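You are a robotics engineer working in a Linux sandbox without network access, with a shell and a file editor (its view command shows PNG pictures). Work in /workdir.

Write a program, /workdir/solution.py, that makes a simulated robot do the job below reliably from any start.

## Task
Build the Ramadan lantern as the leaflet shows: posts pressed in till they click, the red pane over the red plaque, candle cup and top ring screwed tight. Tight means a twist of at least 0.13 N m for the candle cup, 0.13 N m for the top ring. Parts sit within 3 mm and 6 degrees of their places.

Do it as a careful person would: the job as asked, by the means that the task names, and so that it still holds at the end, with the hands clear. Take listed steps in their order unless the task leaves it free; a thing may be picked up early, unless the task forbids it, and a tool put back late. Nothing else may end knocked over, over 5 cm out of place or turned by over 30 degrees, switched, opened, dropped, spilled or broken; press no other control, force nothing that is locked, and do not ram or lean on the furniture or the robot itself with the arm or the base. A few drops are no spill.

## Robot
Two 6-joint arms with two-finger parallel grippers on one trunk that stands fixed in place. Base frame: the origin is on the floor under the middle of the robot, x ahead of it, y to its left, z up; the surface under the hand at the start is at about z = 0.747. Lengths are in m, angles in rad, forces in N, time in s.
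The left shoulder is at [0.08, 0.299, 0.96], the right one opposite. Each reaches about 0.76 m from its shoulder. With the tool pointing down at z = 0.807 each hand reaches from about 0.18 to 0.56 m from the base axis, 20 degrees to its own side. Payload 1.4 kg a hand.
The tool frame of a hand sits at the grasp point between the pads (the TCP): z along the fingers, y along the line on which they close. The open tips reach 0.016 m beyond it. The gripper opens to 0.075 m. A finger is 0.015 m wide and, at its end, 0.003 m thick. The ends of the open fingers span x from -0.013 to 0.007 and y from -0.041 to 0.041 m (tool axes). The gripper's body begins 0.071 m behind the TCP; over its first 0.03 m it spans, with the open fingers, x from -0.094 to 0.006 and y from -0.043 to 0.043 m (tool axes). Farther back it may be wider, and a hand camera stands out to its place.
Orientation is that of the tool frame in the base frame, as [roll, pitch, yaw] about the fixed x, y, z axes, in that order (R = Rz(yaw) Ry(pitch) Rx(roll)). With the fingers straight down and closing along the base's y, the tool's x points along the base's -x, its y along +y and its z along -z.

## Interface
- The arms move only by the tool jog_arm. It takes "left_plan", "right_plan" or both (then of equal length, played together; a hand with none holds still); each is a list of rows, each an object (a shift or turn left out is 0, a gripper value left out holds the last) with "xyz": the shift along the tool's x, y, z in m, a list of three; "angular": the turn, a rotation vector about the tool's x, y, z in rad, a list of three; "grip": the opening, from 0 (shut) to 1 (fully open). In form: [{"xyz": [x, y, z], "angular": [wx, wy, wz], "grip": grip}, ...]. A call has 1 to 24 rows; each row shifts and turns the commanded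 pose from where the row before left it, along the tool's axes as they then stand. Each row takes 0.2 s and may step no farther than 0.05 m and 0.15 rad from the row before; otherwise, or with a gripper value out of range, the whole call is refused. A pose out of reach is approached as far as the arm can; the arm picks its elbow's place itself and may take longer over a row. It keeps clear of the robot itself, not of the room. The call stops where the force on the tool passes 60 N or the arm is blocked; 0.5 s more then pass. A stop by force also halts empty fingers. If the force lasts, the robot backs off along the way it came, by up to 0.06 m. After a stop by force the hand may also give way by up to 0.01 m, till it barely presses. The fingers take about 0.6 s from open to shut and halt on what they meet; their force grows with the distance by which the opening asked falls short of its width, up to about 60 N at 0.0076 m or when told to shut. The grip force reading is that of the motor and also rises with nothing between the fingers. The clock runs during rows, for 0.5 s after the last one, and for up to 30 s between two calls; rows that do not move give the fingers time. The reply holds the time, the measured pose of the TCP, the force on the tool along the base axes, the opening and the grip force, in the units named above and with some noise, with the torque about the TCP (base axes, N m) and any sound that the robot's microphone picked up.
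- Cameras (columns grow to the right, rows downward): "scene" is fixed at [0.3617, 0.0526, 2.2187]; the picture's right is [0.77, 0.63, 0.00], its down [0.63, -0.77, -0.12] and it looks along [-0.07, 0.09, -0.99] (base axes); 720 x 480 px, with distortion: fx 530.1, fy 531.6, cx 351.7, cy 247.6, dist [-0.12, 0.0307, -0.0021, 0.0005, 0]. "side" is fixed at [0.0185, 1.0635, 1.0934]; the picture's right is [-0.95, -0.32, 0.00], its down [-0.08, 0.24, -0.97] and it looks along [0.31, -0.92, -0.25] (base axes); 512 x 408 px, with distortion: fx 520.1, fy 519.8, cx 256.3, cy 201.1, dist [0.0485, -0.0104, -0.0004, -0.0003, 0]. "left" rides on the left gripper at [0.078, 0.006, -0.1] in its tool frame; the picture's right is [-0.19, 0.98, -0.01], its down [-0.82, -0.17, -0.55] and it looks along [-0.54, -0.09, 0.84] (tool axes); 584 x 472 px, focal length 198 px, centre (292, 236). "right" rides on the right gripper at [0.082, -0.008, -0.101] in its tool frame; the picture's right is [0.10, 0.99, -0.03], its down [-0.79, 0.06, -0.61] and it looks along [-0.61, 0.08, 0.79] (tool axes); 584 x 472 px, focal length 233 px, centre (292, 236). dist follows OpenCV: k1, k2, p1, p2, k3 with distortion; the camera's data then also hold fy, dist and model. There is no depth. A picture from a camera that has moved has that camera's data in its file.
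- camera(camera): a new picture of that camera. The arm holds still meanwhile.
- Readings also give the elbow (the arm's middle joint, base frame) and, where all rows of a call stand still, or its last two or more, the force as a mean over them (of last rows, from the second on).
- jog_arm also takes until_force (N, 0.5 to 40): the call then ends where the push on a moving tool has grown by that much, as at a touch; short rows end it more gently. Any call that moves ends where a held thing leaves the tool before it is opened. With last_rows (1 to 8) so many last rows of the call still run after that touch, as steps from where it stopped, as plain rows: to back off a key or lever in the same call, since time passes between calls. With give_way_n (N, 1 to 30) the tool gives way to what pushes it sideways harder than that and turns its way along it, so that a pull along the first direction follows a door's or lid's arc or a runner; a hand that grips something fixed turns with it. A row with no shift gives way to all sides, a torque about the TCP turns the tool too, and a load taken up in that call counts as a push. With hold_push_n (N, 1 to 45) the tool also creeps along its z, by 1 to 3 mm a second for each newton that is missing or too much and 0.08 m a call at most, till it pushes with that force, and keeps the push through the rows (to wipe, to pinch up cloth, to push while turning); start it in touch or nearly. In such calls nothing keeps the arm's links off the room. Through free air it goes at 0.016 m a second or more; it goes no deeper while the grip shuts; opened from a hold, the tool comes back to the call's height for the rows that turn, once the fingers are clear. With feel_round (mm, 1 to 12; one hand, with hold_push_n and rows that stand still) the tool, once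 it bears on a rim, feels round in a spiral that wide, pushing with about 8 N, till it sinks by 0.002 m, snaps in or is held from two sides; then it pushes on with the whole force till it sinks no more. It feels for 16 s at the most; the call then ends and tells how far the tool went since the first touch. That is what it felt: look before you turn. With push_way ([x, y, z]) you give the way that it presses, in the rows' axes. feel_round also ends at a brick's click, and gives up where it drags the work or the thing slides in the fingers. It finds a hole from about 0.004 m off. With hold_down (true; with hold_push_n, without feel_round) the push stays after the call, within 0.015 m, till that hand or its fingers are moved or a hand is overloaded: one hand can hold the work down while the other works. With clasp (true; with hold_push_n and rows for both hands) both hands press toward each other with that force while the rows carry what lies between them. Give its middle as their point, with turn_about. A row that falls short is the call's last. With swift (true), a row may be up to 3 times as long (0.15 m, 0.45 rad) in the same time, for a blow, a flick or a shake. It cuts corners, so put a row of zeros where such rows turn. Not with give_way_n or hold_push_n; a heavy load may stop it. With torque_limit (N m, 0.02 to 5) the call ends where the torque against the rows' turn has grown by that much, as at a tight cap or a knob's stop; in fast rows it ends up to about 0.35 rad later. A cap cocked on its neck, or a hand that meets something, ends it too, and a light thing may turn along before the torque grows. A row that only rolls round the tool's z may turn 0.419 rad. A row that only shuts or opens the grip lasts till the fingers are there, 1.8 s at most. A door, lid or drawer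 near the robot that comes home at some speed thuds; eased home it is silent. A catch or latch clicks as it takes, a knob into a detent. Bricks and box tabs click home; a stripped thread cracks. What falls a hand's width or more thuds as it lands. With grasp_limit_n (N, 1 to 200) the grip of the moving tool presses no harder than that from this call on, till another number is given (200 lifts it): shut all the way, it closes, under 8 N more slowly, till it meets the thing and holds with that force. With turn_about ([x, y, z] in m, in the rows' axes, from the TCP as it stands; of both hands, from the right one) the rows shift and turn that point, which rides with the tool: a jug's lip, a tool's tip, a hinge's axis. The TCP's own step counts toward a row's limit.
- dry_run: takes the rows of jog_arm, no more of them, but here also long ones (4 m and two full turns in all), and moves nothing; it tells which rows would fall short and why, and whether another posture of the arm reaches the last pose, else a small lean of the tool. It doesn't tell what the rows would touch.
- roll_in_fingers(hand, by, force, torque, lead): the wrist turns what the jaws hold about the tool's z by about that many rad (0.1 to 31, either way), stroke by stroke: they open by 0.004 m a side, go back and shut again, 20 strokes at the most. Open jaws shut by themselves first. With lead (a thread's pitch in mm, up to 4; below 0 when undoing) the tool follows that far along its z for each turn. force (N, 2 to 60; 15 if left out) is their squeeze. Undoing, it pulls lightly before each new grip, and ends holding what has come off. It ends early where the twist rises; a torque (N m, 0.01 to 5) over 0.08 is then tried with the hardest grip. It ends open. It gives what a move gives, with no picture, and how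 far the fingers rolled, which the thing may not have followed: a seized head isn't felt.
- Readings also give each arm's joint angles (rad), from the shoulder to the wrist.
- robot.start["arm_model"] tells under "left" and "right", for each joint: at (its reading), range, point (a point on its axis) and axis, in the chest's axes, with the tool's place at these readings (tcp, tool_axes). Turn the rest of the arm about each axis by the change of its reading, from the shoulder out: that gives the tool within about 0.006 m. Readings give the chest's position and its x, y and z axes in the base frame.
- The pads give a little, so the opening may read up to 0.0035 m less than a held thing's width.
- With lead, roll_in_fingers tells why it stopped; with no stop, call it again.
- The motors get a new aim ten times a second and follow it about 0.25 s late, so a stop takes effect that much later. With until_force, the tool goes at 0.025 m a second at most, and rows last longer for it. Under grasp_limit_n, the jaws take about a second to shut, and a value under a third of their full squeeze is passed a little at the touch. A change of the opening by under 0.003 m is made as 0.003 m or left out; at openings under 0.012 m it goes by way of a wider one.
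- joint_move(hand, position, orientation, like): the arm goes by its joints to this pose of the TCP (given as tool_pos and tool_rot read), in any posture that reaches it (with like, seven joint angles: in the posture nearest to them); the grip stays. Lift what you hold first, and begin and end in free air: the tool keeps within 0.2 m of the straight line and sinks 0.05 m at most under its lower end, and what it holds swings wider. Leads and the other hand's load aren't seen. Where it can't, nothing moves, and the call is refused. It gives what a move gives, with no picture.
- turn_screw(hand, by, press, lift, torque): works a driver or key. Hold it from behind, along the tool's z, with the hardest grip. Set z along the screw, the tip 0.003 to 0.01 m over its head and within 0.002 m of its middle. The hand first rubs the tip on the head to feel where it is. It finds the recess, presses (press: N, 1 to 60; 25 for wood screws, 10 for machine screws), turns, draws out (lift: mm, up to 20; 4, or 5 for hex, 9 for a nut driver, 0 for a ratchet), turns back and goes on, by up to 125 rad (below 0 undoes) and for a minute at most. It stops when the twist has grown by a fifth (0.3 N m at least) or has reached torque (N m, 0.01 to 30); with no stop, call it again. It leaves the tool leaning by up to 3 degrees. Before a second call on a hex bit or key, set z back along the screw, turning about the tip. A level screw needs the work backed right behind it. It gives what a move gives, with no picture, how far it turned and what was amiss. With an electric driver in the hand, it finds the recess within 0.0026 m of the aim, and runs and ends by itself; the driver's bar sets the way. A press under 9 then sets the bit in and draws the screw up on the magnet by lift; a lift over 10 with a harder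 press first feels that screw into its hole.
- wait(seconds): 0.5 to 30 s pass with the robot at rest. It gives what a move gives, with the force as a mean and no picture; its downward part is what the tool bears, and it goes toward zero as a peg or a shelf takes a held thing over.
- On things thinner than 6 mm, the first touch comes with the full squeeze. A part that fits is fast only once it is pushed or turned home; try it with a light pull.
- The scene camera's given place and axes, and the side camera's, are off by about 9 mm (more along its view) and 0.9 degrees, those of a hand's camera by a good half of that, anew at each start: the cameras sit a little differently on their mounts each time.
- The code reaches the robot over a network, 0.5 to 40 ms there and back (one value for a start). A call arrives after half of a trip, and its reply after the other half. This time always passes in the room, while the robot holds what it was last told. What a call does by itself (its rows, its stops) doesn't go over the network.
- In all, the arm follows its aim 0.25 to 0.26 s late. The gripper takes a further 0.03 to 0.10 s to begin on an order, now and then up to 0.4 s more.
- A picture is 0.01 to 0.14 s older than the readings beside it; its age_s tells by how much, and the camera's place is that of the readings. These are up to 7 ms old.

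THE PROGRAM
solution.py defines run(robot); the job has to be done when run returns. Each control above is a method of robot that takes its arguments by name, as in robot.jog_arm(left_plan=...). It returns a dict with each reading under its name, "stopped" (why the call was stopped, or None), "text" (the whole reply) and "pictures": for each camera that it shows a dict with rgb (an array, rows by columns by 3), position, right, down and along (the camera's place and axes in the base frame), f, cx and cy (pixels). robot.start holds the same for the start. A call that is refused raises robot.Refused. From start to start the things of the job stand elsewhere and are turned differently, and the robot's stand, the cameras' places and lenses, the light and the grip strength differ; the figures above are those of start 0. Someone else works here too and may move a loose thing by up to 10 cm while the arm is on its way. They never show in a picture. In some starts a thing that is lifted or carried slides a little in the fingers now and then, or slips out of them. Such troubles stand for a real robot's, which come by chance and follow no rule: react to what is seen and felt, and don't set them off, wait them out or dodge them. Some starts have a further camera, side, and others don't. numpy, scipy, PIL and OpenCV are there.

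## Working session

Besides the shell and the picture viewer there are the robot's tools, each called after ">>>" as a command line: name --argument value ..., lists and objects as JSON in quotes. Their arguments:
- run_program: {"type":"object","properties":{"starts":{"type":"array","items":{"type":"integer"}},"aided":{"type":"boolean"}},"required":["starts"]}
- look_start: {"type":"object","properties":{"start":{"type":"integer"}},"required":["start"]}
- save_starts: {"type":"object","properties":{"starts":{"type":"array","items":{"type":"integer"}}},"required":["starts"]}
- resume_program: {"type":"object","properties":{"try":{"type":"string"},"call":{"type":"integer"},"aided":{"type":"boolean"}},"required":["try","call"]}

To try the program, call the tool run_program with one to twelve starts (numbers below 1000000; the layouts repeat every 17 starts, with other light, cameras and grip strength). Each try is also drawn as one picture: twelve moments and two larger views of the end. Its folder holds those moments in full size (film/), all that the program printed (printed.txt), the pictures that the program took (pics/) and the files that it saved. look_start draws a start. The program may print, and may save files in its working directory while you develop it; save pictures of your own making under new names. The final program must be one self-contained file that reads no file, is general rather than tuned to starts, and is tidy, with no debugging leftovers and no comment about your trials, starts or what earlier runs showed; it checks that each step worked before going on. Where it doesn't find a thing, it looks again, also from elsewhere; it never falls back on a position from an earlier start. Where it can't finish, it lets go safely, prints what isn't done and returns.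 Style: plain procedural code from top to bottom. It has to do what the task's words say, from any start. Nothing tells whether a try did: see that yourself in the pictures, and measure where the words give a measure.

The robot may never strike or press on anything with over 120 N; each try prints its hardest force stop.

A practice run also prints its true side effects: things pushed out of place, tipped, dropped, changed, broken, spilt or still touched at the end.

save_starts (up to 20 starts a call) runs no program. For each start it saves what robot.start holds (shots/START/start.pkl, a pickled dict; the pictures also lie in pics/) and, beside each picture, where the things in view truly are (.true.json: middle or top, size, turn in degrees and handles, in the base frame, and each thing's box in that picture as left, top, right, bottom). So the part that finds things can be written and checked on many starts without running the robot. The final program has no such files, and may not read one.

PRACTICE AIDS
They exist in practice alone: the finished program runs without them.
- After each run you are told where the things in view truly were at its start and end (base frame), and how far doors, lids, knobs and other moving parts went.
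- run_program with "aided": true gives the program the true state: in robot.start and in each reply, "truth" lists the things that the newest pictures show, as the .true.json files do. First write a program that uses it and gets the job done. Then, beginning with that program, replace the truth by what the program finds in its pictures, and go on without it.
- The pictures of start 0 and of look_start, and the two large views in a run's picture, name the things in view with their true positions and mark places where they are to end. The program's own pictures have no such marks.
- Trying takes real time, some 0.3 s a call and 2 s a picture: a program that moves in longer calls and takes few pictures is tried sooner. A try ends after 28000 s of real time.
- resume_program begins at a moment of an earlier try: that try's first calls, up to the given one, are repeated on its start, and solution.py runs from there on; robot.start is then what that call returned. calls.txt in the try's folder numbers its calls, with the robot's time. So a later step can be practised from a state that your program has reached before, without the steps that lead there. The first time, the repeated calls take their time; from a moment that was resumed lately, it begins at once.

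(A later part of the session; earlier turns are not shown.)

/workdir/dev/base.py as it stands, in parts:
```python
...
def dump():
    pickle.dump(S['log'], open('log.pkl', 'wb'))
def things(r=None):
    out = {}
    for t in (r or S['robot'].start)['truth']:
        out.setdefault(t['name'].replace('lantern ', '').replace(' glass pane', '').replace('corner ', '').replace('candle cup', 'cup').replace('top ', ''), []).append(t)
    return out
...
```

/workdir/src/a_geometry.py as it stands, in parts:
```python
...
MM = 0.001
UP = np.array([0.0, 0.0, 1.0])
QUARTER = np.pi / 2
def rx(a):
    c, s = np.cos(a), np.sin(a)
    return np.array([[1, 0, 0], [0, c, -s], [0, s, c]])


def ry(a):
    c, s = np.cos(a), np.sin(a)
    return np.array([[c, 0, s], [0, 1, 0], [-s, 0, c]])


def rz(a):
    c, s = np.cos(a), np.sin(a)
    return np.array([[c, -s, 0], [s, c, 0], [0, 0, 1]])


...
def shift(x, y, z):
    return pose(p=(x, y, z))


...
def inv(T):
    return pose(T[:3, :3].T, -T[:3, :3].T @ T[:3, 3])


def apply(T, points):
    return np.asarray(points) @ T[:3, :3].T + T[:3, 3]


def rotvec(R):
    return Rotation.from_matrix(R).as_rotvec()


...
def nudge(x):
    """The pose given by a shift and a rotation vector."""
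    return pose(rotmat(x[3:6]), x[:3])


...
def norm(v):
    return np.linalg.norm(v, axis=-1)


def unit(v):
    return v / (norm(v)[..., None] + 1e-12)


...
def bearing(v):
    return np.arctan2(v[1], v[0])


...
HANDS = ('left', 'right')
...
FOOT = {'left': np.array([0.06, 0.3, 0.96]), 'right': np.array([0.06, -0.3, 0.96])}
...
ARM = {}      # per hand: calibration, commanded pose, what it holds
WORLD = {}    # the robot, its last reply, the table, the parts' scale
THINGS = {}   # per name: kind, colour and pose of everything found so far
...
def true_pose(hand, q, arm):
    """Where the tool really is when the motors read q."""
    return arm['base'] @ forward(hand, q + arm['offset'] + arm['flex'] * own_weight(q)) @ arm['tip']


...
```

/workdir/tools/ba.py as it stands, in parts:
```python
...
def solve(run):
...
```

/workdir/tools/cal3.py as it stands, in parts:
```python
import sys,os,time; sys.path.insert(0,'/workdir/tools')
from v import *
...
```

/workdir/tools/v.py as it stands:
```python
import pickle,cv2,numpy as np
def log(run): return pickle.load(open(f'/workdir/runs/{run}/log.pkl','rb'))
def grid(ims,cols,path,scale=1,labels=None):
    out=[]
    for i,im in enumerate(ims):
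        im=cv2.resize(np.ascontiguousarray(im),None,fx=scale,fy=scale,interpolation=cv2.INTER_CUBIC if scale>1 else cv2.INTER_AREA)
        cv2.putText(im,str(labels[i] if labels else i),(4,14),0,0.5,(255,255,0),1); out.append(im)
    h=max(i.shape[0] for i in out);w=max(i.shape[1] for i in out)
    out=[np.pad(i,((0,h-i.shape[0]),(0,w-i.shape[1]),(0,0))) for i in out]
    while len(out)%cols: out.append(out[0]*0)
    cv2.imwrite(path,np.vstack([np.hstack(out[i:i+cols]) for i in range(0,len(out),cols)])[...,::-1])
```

```bash
cd /workdir; grep -n -i "sig\|mask" tools/cal3.py tools/cal2.py | cut -c1-260
cat > src/c_calibration.py <<'E'
# ---------------------------------------------------------------- calibration of both arms from their pictures

CENTRE = np.array([291.5, 235.5])
SIZE = np.array([584, 472])
USUAL_FLEX = np.array([0, 0.0008, 0.0015, 0.006, 0.02, 0])
# How far each may be off: joint offsets, joint flex, camera mount (shift, turn), foot of the arm (shift, turn).
ARM_SPREAD = np.r_[[0.04] * 6, 1e-8, 0.0005, 0.001, 0.004, 0.012, 1e-8, np.repeat([0.006, 0.008, 0.015, 0.01], 3)]


def arm_from(x, hand):
    return {'offset': x[:6], 'flex': USUAL_FLEX + x[6:12], 'mount': ARM[hand]['bracket'] @ nudge(x[12:18]),
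            'base': shift(*FOOT[hand]) @ nudge(x[18:24]) @ shift(*-FOOT[hand]), 'tip': np.eye(4)}


def lens_poses(views, x):
    arms = {hand: arm_from(part, hand) for hand, part in zip(HANDS, x.reshape(2, -1))}
    return np.array([true_pose(v['hand'], v['q'], arms[v['hand']]) @ arms[v['hand']]['mount'] for v in views])


def features(view):
    sift = cv2.SIFT_create(nfeatures=900, contrastThreshold=0.015, enable_precise_upscale=True)
    keys, looks = sift.detectAndCompute(cv2.cvtColor(view['rgb'], cv2.COLOR_RGB2GRAY), beside_gripper(view, 25))
    if len(keys) < 2:
        return np.zeros((2, 2)), np.zeros((2, 128), np.float32)
    return (np.array([k.pt for k in keys]) - CENTRE) / view['f'], np.sqrt(looks / looks.sum(1, keepdims=True))


def matches(one, other, found, found_other):
    """Pairs of features in two views that look alike and agree with one motion of the camera."""
    likeness = found[1] @ found_other[1].T
    rows, best = np.arange(len(likeness)), likeness.argmax(1)
    first = likeness[rows, best]
    likeness[rows, best] = 0
    pairs = np.c_[rows, best][1 - first < 0.6 * (1 - likeness.max(1))]
    a, b = found[0][pairs[:, 0]], found_other[0][pairs[:, 1]]
    plane = unit(np.cross(rays(one, a * one['f'] + CENTRE), one['T'][:3, 3] - other['T'][:3, 3]))
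    likely = (np.abs((plane * rays(other, b * other['f'] + CENTRE)).sum(1)) < 0.25) & (norm(a - b) > 0.02)
    if likely.sum() < 14:
        return []
    _, agree = cv2.findEssentialMat(a[likely], b[likely], np.eye(3), cv2.RANSAC, 0.99, 0.9 / one['f'], 100)
    return [] if agree is None or agree.sum() < 12 else pairs[likely][agree.ravel() > 0]


def sightings(views):
    """For the features seen in three views or more: the view, the feature's number and its place in the view."""
    found, parent, tracks = [features(view) for view in views], {}, {}

    def root(key):
        while parent.setdefault(key, key) != key:
            key = parent[key]
        return key

    for i, one in enumerate(views):
        for j, other in enumerate(views[:i]):
            if norm(apply(one['T'], 0.3 * UP) - apply(other['T'], 0.3 * UP)) < 0.55:
                for a, b in matches(one, other, found[i], found[j]):
                    parent[root((i, a))] = root((j, b))
    for key in list(parent):
        tracks.setdefault(root(key), []).append(key)
    tracks = [t for t in tracks.values() if 3 <= len(t) == len({i for i, _ in t})]
    table = np.array([(i, n, *found[i][0][a]) for n, track in enumerate(tracks) for i, a in track])
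    return table[:, 0].astype(int), table[:, 1].astype(int), table[:, 2:]


def bundle_adjust(views, x):
    """Fits both arms' errors, a little slack for each view, and the features' places to the sightings."""
    seen_in, point, seen_at = sightings(views)
    spread = np.r_[ARM_SPREAD[:18], [1e-8] * 6, ARM_SPREAD]
    prior = (0.3 / np.r_[spread, np.tile(np.repeat([0.0003, 0.001], 3), len(views))]) ** 2
    f = np.array([view['f'] for view in views])[seen_in, None]
    count, size, slack = point.max() + 1, 6 * len(views), np.zeros((len(views), 6))
    first = np.unique(point, return_index=True)[1]
    C = lens_poses(views, x)[seen_in[first]]
    middle = C[:, :3, 3].mean(0)
    way = unit(np.einsum('nij,nj->ni', C[:, :3, :3], np.c_[seen_at[first], np.ones(count)]))
    X = np.c_[C[:, :3, 3] - middle + way * 0.3 / np.maximum(-way[:, 2:], 0.3), np.ones(count)]
    for turn in range(24):
        X, C = unit(X), lens_poses(views, x)
        if turn % 8 == 0:
            moved = [np.linalg.inv(C) @ lens_poses(views, x + 1e-5 * e) for e in np.eye(len(x))]
            chain = np.column_stack([np.c_[D[:, :3, 3], rotvec(D[:, :3, :3])].ravel() / 1e-5 for D in moved])
            chain = np.c_[chain, np.eye(size)]
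        P = np.array([inv(c @ nudge(s)) @ shift(*middle) for c, s in zip(C, slack)])[seen_in, :3]
        Y = np.einsum('nij,nj->ni', P, X[point])
        depth = np.maximum(Y[:, 2:], 0.02)
        miss = (Y[:, :2] / depth - seen_at) * f
        weight = (Y[:, 2:] > 0.02) / np.hypot(1, norm(miss)[:, None] / max(0.4, 60 * 0.7 ** turn))
        by_ray = np.concatenate([np.tile(np.eye(2), (len(Y), 1, 1)), -(Y[:, :2] / depth)[..., None]], 2)
        by_ray *= (f * weight / depth)[..., None]
        by_point = by_ray @ P
        by_view = np.concatenate([-by_ray * X[point, 3, None, None], np.cross(by_ray, Y[:, None])], 2)
        stiff, pull = X[:, :, None] * X[:, None] * 1e6 + np.eye(4) * 30, np.zeros((count, 4))
        np.add.at(stiff, point, by_point.transpose(0, 2, 1) @ by_point)
        np.add.at(pull, point, np.einsum('nij,ni->nj', by_point, miss * weight))
        soft = np.linalg.cholesky(np.linalg.inv(stiff))
        coupling = np.zeros((len(views), 6, count, 4))
        coupling[seen_in, :, point] = by_view.transpose(0, 2, 1) @ by_point @ soft[point]
        coupling, pull = coupling.reshape(size, -1), np.einsum('pij,pi->pj', soft, pull).ravel()
        if turn >= 3:
            H, g = np.zeros((len(views), 6, len(views), 6)), np.zeros((len(views), 6))
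            np.add.at(H, (seen_in, slice(None), seen_in), by_view.transpose(0, 2, 1) @ by_view)
            np.add.at(g, seen_in, np.einsum('nij,ni->nj', by_view, miss * weight))
            H = chain.T @ (H.reshape(size, size) - coupling @ coupling.T) @ chain + np.diag(prior)
            step = -np.linalg.solve(H, chain.T @ (g.ravel() - coupling @ pull) + prior * np.r_[x, slack.ravel()])
            x, slack = x + step[:len(x)], slack + step[len(x):].reshape(-1, 6)
            pull = pull + (chain @ step) @ coupling
        X = X - np.einsum('pij,pj->pi', soft, pull.reshape(-1, 4))
    sure = (np.bincount(point[norm(miss) < 0.8], minlength=count) >= 3) & (X[:, 3] > 0.3)
    note('bundle', len(views), 'points', count, 'median', np.median(norm(miss)), 'slack', slack.std(0) * 1000)  # DEV
    return x, X[sure, :3] / X[sure, 3:] + middle


def tip_error(views):
    """How far the middle between the fingertips is seen beside its place in the tool, and the fingers' turn."""
    steady = np.mean([view['rgb'].max(2) for view in views], 0).astype(np.float32)
    lens = {'T': ARM[views[0]['hand']]['mount'], 'f': views[0]['f']}
    across, along = np.arange(-8, 8.01, 0.1), np.linspace(0.15, 0.7, 12)[:, None]
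    edges = []
    for side in (-1, 1):
        grid = np.broadcast_arrays(-4 - 14 * along, side * (views[0]['width'] / 2 / MM + across), 15.5 - 15.5 * along)
        profile = sample(steady, project(lens, np.stack(grid, -1) * MM)).mean(0)
        edges.append(side * across[5 + np.argmin(profile[10:] - profile[:-10])] * MM)
    note('tips', np.array(edges) * 1000)  # DEV
    return np.mean(edges)


def calibrate(views):
    """Calibrates both arms, places the views anew and returns the features' places."""
    WORLD['errors'], points = bundle_adjust(views, WORLD['errors'])
    for hand, x in zip(HANDS, WORLD['errors'].reshape(2, -1)):
        arm = ARM[hand]
        arm.update(arm_from(x, hand))
        error = tip_error([view for view in views if view['hand'] == hand])
        arm['tip'] = shift(0, error, 0)
        arm['mount'] = inv(arm['tip']) @ arm['mount']
    place_views(views)
    return points


E
cat > src/b_shapes.py <<'E'
# ---------------------------------------------------------------- shapes
# Parts are given in mm, upright, from the middle of their foot. A solid is the convex hull of some corners.

FACES = 14
PLINTH_TOP, SOCKET, STUD = 22.0, 42.0, 8.0
PEG, POST_TOP, POST_HALF = 12.0, 121.0, 8.0
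PANE_HALF, PANE_TOP = 37.25, 108.0
CUP_FLOOR, CUP_TOP, CANDLE_TOP = 18.0, 32.0, 55.0
SKIRT, DOME_TOP, ROOF_TOP = 7.0, 77.5, 88.0
LOOP_MIDDLE, LOOP, WIRE = 29.3, 14.6, 3.1
BOARD = 12.0
PAGE_HALF, PAGE_HEIGHT, PAGE_LEAN = 210.0, 281.0, np.radians(20)

# Round pieces as (bottom, top, bottom radius, top radius); square ones likewise with half their width.
ROUND = {'plinth': [(PLINTH_TOP, PLINTH_TOP + STUD, 3, 3)],
         'cup': [(0, 14, 9, 9), (14, CUP_TOP, 16, 16)],
         'candle': [(0, CANDLE_TOP, 11, 11)],
         'roof': [(46, 50, 15, 15), (50, 55.5, 15, 21), (55.5, 67.5, 21, 21), (67.5, DOME_TOP, 21, 9),
                  (DOME_TOP, ROOF_TOP, 3, 3)],
         'ring': [(0, 12, 11, 11), (12, 16, 11, 5)]}
SQUARE = {'plinth': [(0, 5, 66, 66), (5, PLINTH_TOP, 60, 60)],
          'post': [(0, PEG, 4.5, 4.5), (PEG, POST_TOP, POST_HALF, POST_HALF)],
          'roof': [(0, SKIRT, 54, 54), (SKIRT, SKIRT + 2, 60, 60), (SKIRT + 2, 46, 60, 17)]}
SYMMETRY = {'plinth': 4, 'cup': 0, 'candle': 0, 'post': 4, 'pane': 2, 'roof': 4, 'ring': 2}
SHAPES = {}


def rectangle(x0, x1, y0, y1, z):
    return np.array([(x0, y0, z), (x1, y0, z), (x1, y1, z), (x0, y1, z)], float)


def square(half, z):
    return rectangle(-half, half, -half, half, z)


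def block(x0, x1, y0, y1, z0, z1):
    return np.vstack([rectangle(x0, x1, y0, y1, z0), rectangle(x0, x1, y0, y1, z1)])


def circle(radius, z, count=12):
    a = np.arange(count) * 2 * np.pi / count
    return np.c_[radius * np.cos(a), radius * np.sin(a), np.full(count, z)]


def faces_of(corners):
    planes = np.unique(ConvexHull(corners).equations.round(6) + 0.0, axis=0)
    return planes[np.arange(FACES) % len(planes)]


def skin_of(solids, spacing):
    """Points all over some solids."""
    points = [np.vstack(solids)]
    for corners in solids:
        a, b = np.triu_indices(len(corners), 1)
        between = np.linspace(corners[a], corners[b], int(np.ptp(corners, axis=0).max() / spacing) + 3).reshape(-1, 3)
        points.append(between[distance(between, faces_of(corners)[None]) > -0.5 * MM])
    points = np.vstack(points)
    return points[np.unique((points / spacing).round(), axis=0, return_index=True)[1]]


def edge(a, b, spacing):
    """Marks along a straight edge: each is a point and the edge's direction."""
    a, b = np.asarray(a, float), np.asarray(b, float)
    count = max(2, round(norm(b - a) / spacing))
    return np.c_[np.linspace(a, b, count + 2)[1:-1], np.tile(unit(b - a), (count, 1))]


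def rim(corners, spacing):
    return np.vstack([edge(a, b, spacing) for a, b in zip(corners, np.roll(corners, -1, 0))])


def ribs(lower, upper, spacing):
    return np.vstack([edge(a, b, spacing) for a, b in zip(lower, upper)])


def hoop(radius, z, count=20):
    points = circle(radius, z, count)
    return np.c_[points, unit(np.cross(UP, points))]


def make_shapes(scale):
    """Fills SHAPES with each kind's solids, skin and fixed edges, in metres."""
    solids = {kind: [np.vstack([circle(a, z0), circle(b, z1)]) for z0, z1, a, b in ROUND.get(kind, [])]
              + [np.vstack([square(a, z0), square(b, z1)]) for z0, z1, a, b in SQUARE.get(kind, [])]
              for kind in SYMMETRY}
    pane = block(-PANE_HALF, PANE_HALF, -1.5, 1.5, 0, PANE_TOP)
    page = rectangle(-PAGE_HALF, PAGE_HALF, 0, PAGE_HEIGHT, 0) @ rx(QUARTER - PAGE_LEAN).T
    solids['pane'] = [pane]
    solids['leaflet'] = [np.vstack([page, page[:2] + [0, 2 * page[2, 1], 0]])]
    solids['ring'] += [block(LOOP - WIRE, LOOP + WIRE - 1, 1 - WIRE, WIRE - 1, -6, 6) @ ry(k * np.pi / 4).T
                       + LOOP_MIDDLE * UP for k in range(8)]
    edges = {'plinth': [rim(square(60, PLINTH_TOP), 7), rim(square(66, 5), 14), rim(square(66, 0), 14)]
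             + [rim(square(4.9, PLINTH_TOP) + corner, 3) for corner in square(SOCKET, 0)],
             'cup': [hoop(16, CUP_TOP, 28), hoop(11.6, CUP_TOP), hoop(16, 14), hoop(9, 0)],
             'candle': [hoop(11, CANDLE_TOP), hoop(11, 0)],
             'post': [ribs(square(POST_HALF, PEG), square(POST_HALF, POST_TOP), 6), rim(square(POST_HALF, PEG), 4),
                      rim(square(POST_HALF - 1, POST_TOP), 4), ribs(square(4.5, 1), square(4.5, PEG), 3),
                      rim(square(3.5, 0), 3)],
             'pane': [ribs(pane[:4], pane[4:], 6), rim(pane[:4], 7), rim(pane[4:], 5)],
             'roof': [rim(square(60, SKIRT), 8), rim(square(60, SKIRT + 2), 8), rim(square(54, 0), 10),
                      ribs(square(60, SKIRT + 2), square(17, 46), 6), hoop(21, 67.5), hoop(9, DOME_TOP, 12)],
             'ring': [hoop(11, 0), hoop(11, 12)],
             'leaflet': [rim(page, 15)]}
    for kind in solids:
        size = MM if kind == 'leaflet' else scale * MM
        scaled = [corners * size for corners in solids[kind]]
        SHAPES[kind] = {'faces': np.array([faces_of(corners) for corners in scaled]),
                        'skin': skin_of(scaled, 0.05 if kind == 'leaflet' else 0.012),
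                        'edges': np.vstack(edges[kind]) * np.repeat([size, 1], 3)}
    WORLD['mm'] = scale * MM


def outline(kind, eye):
    """A part's edges and the flanks of its round pieces, as seen from a point in the part's own frame."""
    mm, marks = WORLD['mm'], [np.zeros((0, 6))]
    eye = eye / mm
    for z0, z1, a, b in ROUND.get(kind, []):
        facing = (a + (b - a) * (eye[2] - z0) / (z1 - z0)) / (norm(eye[:2]) + 1e-9)
        if abs(facing) < 1:
            for side in (-1, 1):
                out = rz(bearing(eye) + side * np.arccos(facing))[:, 0]
                marks.append(edge(a * out + z0 * UP, b * out + z1 * UP, 3))
    if kind == 'ring':
        core = hoop(LOOP, 0, 24).reshape(-1, 2, 3) @ rx(QUARTER).T
        points, along = core[:, 0] + LOOP_MIDDLE * UP, core[:, 1]
        marks += [np.c_[points + side * unit(np.cross(along, eye - points)), along] for side in (-WIRE, WIRE)]
    return np.vstack([SHAPES[kind]['edges'], np.vstack(marks) * np.repeat([mm, 1], 3)])


def gripper(hand, width):
    """The shape of a hand in its tool frame: two solids for each finger, then rail, motor and camera."""
    key = (hand, round(width / (2 * MM)))
    if key not in SHAPES:
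        solids, half = [], key[1]
        for side in (-1, 1):
            cuts = [rectangle(back, 6.5, side * half, side * (half + thick), z)
                    for z, back, thick in ((15.5, -4, 2.5), (-25, -46, 13), (-59, -92, 28))]
            solids += [np.vstack(cuts[:2]), np.vstack(cuts[1:])]
        camera = apply(ARM[hand]['bracket'], block(-14, 14, -14, 14, -32, -2) * MM) / MM
        solids += [block(-94, 7, -48, 48, -86, -59), block(-92, -60, -17, 17, -115, -86),
                   np.vstack([circle(30, -86), circle(30, -200)]) + [-44, 0, 0], camera,
                   np.vstack([camera[:4], block(-20, -15, -5, 5, -122, -112)[::2]])]
        solids = [corners * MM for corners in solids]
        SHAPES[key] = {'solids': solids, 'faces': np.array([faces_of(corners) for corners in solids]),
                       'fingers': skin_of(solids[0:3:2], 0.007), 'body': skin_of(solids[1:2] + solids[3:], 0.016)}
    return SHAPES[key]


def placed(faces, T):
    return faces @ inv(T)


def distance(points, faces):
    """About how far each point lies outside the nearest of some solids."""
    heights = faces[..., :3].reshape(-1, 3) @ np.transpose(points) + faces[..., 3].reshape(-1, 1)
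    return heights.reshape(len(faces), FACES, len(points)).max(1).min(0, initial=1.0)


def hidden(points, eye, faces, graze=0.4 * MM):
    """Which points lie behind one of some solids."""
    at_eye = (faces[..., :3] @ eye + faces[..., 3] + graze)[..., None]
    at_point = faces[..., :3] @ points.T + faces[..., 3:] + graze
    crossing = at_eye / (at_eye - at_point + 1e-12)
    enters = np.where(at_eye > 0, np.where(at_point > 0, 2, crossing), 0).max(1)
    leaves = np.where((at_eye <= 0) & (at_point > 0), crossing, 1).min(1)
    return (enters < leaves).any(0)


def solids_of(things):
    return np.vstack([np.zeros((0, FACES, 4))] + [placed(SHAPES[t['kind']]['faces'], t['T']) for t in things])


E
cat > src/d_views.py <<'E'
# ---------------------------------------------------------------- views

def project(view, points):
    Y = (np.asarray(points) - view['T'][:3, 3]) @ view['T'][:3, :3]
    return Y[..., :2] / np.maximum(Y[..., 2:], 1e-4) * view['f'] + CENTRE


def rays(view, pixels):
    return unit(np.c_[(pixels - CENTRE) / view['f'], np.ones(len(pixels))] @ view['T'][:3, :3].T)


def sample(picture, pixels, way=cv2.INTER_CUBIC):
    return cv2.remap(picture, np.clip(pixels, -9, 999).astype(np.float32), None, way)


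def place_views(views):
    for view in views:
        arm = ARM[view['hand']]
        view['T'] = true_pose(view['hand'], view['q'], arm) @ arm['mount']


def beside_gripper(view, margin):
    """A mask of the pixels that the camera's own hand leaves free."""
    mask = np.ones(SIZE[::-1], np.uint8)
    lens = {'T': ARM[view['hand']]['mount'], 'f': view['f']}
    for corners in gripper(view['hand'], view['width'])['solids'][:7]:
        hull = cv2.convexHull(project(lens, np.maximum(corners, [-1, -1, -0.13])).round().astype(np.int32))
        cv2.fillConvexPoly(mask, hull, 0)
        cv2.polylines(mask, [hull], True, 0, 2 * margin)
    return mask


E
cat > tools/env.py <<'E'
import os
os.environ['OPENBLAS_NUM_THREADS']='1'
import sys,glob,pickle,time
sys.path.insert(0,'/workdir/tools')
from v import grid
for f in sorted(glob.glob('/workdir/src/*.py')): exec(compile(open(f).read(),f,'exec'))
cv2.setNumThreads(1)
np.set_printoptions(precision=2,suppress=True,linewidth=200)
def note(*a): print(*[round(float(x),3) if isinstance(x,(float,np.floating)) else x for x in a])
def short(n): return n.replace('lantern ', '').replace(' glass pane', '').replace('corner ', '').replace('candle cup', 'cup').replace('top ', '')
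def load_survey(s):
    arm,views=pickle.load(open(sorted(glob.glob(f'/workdir/runs/*_start{s}/survey.pkl'))[0],'rb'))
    ARM.clear();SHAPES.clear();THINGS.clear();WORLD.clear();ARM.update(arm);WORLD['errors']=np.zeros(48)
    for h in HANDS: ARM[h].update(arm_from(np.zeros(24),h))
    place_views(views);make_shapes(1.0)
    th={}
    for v in views:
        for t in v.pop('truth') or []:
            L=th.setdefault(short(t['name']),[])
            if all(norm(np.array(t['centre'])-u['centre'])>0.01 for u in L): L.append(t)
    return views,th
def load_cal(s):
    views,th=load_survey(s);arm,WORLD['errors'],P=pickle.load(open(f'/workdir/view/cal/{s}.pkl','rb'));ARM.update(arm);place_views(views)
    return views,th,P
E
mkdir -p view/cal; cat > /tmp/a.py <<'E'
exec(open('/workdir/tools/env.py').read())
for s in map(int,sys.argv[1:]):
    views,th=load_survey(s);t=time.time();print('---',s);P=calibrate(views)
    for x in WORLD['errors'].reshape(2,-1): print((x[:6]*1000).round(),(x[7:11]+USUAL_FLEX[1:5])*1000,(x[12:]*1000).round())
    print(round(time.time()-t),'s')
    pickle.dump((ARM,WORLD['errors'],P),open(f'view/cal/{s}.pkl','wb'))
E
python3 /tmp/a.py 0 2 4 6 8 10 12 14 16 > /tmp/o1 2>&1 & python3 /tmp/a.py 1 3 5 7 9 11 13 15 > /tmp/o2 2>&1; wait; head -21 /tmp/o1; grep -h -E "bundle|tips" /tmp/o1 /tmp/o2 | paste - - - | cut -c1-150
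```

```text
tools/cal3.py:6:H=[e['cam'] for e in L];C=[cam_pose(e['pic']) for e in L];mask={};M0={}
tools/cal3.py:10:    mask[h]=(~(cv2.dilate(hand.astype(np.uint8),np.ones((9,9)))>0)).astype(np.uint8)
tools/cal3.py:14:    N,D=zip(*[features(e['pic']['rgb'],e['pic']['f'],mask[e['cam']]) for e in L]);pickle.dump(tracks(N,D,C,210),open(fn,'wb'))
tools/cal2.py:12:        mask=(~(cv2.dilate(hand.astype(np.uint8),np.ones((9,9)))>0)).astype(np.uint8)
tools/cal2.py:13:        N,D=zip(*[features(i,f,mask) for i in ims]);pickle.dump(tracks(N,D,C,f),open(fn,'wb'))
--- 0
bundle 42 points 449 median 0.207 slack [0.16 0.15 0.13 0.59 0.93 0.8 ]
tips [ 0.5 -0.3]
tips [ 0.4 -0.2]
[26.  0.  2. 43. 23. -8.] [ 0.74  1.89  6.77 22.04] [ -0.  -8. -12.  -5.  -0.  -1.   0.   0.  -0.  -0.   0.   0.]
[ 53.  -1.  -7. -44. -80.  37.] [ 1.23  1.19  5.6  10.45] [-0. -2.  2. -2. -1.  1. -3.  6. -4.  6. -9.  3.]
12 s
--- 2
bundle 42 points 374 median 0.222 slack [0.13 0.11 0.11 0.63 0.79 0.84]
tips [0.8 0.1]
tips [ 0.  -0.3]
[-12.  11.   2. -48.  15. -31.] [ 0.62  1.67  6.35 21.49] [-1. -3. -3.  4. -1. -2.  0.  0. -0. -0.  0. -0.]
[  0.  13.   6.   2. -15.  74.] [ 0.44  1.16  5.37 14.38] [ -4.  -2. -10.   2.  -6.  -0.   9.  -3.  -4.  -0.  -8.   0.]
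13 s
--- 4
bundle 42 points 427 median 0.195 slack [0.12 0.1  0.14 0.57 1.01 0.82]
tips [ 0.  -0.3]
tips [0.8 0.5]
[  1.  -1.   3. -40.   5.  29.] [ 0.63  1.58  2.68 13.3 ] [-0. -5.  0. -2. -5. -2.  0.  0. -0.  0. -0.  0.]
[  0. -19.   7. -95.  26. -17.] [1.09 1.25 4.19 9.76] [  3.   1.   9.  -3.   4.   2. -10.   1.   0.  -7.   6.   0.]
11 s
bundle 42 points 449 median 0.207 slack [0.16 0.15 0.13 0.59 0.93 0.8 ]	tips [ 0.5 -0.3]	tips [ 0.4 -0.2]
bundle 42 points 374 median 0.222 slack [0.13 0.11 0.11 0.63 0.79 0.84]	tips [0.8 0.1]	tips [ 0.  -0.3]
bundle 42 points 427 median 0.195 slack [0.12 0.1  0.14 0.57 1.01 0.82]	tips [ 0.  -0.3]	tips [0.8 0.5]
bundle 42 points 411 median 0.205 slack [0.15 0.12 0.11 0.54 0.89 0.74]	tips [-0.1 -0.2]	tips [ 0.  -0.5]
bundle 42 points 405 median 0.204 slack [0.12 0.12 0.15 0.45 0.85 0.82]	tips [0.5 0.1]	tips [ 0.4 -0.5]
bundle 42 points 403 median 0.224 slack [0.14 0.12 0.11 0.52 0.85 0.63]	tips [ 0.7 -0.6]	tips [ 0.7 -0.3]
bundle 42 points 326 median 0.263 slack [0.12 0.11 0.11 0.51 0.78 0.74]	tips [ 0.2 -0. ]	tips [-0.3 -0.4]
bundle 42 points 466 median 0.25 slack [0.15 0.14 0.15 0.51 0.87 0.72]	tips [ 0.  -0.4]	tips [ 0.  -0.5]
bundle 42 points 438 median 0.231 slack [0.14 0.12 0.13 0.57 0.88 0.77]	tips [0.7 0.1]	tips [ 0.2 -0.6]
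bundle 42 points 388 median 0.225 slack [0.14 0.13 0.13 0.57 0.85 0.75]	tips [1.  0.2]	tips [0.3 0.8]
bundle 42 points 518 median 0.184 slack [0.18 0.1  0.18 0.66 0.92 0.89]	tips [ 0.1 -0.4]	tips [0.6 0.2]
bundle 42 points 388 median 0.217 slack [0.11 0.15 0.12 0.58 0.65 0.65]	tips [0.5 0.1]	tips [ 0.4 -0.6]
bundle 42 points 376 median 0.229 slack [0.14 0.12 0.14 0.53 0.76 0.75]	tips [ 1. -0.]	tips [ 0.4 -0.1]
bundle 42 points 452 median 0.191 slack [0.13 0.11 0.13 0.66 0.99 0.91]	tips [0.3 0.4]	tips [ 0.1 -0.2]
bundle 42 points 362 median 0.22 slack [0.12 0.13 0.1  0.62 0.71 0.65]	tips [ 0.3 -0. ]	tips [ 0.4 -0.7]
bundle 42 points 374 median 0.224 slack [0.13 0.09 0.1  0.46 0.88 0.81]	tips [ 0.4 -0.4]	tips [ 0.3 -0.5]
bundle 42 points 416 median 0.223 slack [0.13 0.13 0.11 0.57 0.8  0.86]	tips [ 0.8 -0.3]	tips [-0.1 -0.2]
```

```bash
cd /workdir; cat > /tmp/a.py <<'E'
exec(open('/workdir/tools/env.py').read())
ims=[];ims2=[]
for s in range(17):
    views,th,P=load_cal(s)
    for name,out,w in (('yellow',ims,110),('ring',ims2,70)):
        c=np.array(th[name][0]['centre']);best=None
        for v in views:
            uv=project(v,c)
            if (uv>50).all() and (uv<SIZE-50).all() and beside_gripper(v,20)[int(uv[1]),int(uv[0])]:
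                d=norm(v['T'][:3,3]-c)
                if best is None or d<best[0]: best=(d,v,uv)
        d,v,uv=best
        g=np.mean([u['rgb'][400:470,240:340].reshape(-1,3).mean(0) for u in views if u['hand']==v['hand']],0)
        im=cv2.getRectSubPix(v['rgb'],(2*w,int(1.6*w)),tuple(uv.round()))[::-1,::-1]
        out.append(im)
        if name=='ring': print(s,v['hand'],g,round(d,2))
grid(ims,6,'view/a.png',1.4);grid(ims2,6,'view/b.png',2.2)
E
python3 /tmp/a.py
```

```text
0 left [31.46 34.47 31.96] 0.37
1 left [31.16 30.92 27.96] 0.31
2 left [30.7  28.67 28.36] 0.35
3 left [28.4  23.71 21.91] 0.29
4 left [24.86 25.81 23.91] 0.3
5 left [36.58 34.38 34.09] 0.3
6 left [42.77 47.11 43.38] 0.32
7 left [28.5  28.87 25.2 ] 0.36
8 left [36.14 34.17 33.77] 0.38
9 left [28.48 27.42 24.74] 0.28
10 left [28.85 30.17 26.79] 0.31
11 left [33.94 31.01 27.66] 0.34
12 left [48.13 46.4  43.88] 0.37
13 left [27.37 35.26 40.87] 0.33
14 left [41.47 39.   36.38] 0.37
15 left [39.31 39.78 38.54] 0.32
16 left [35.65 35.99 30.97] 0.34
```

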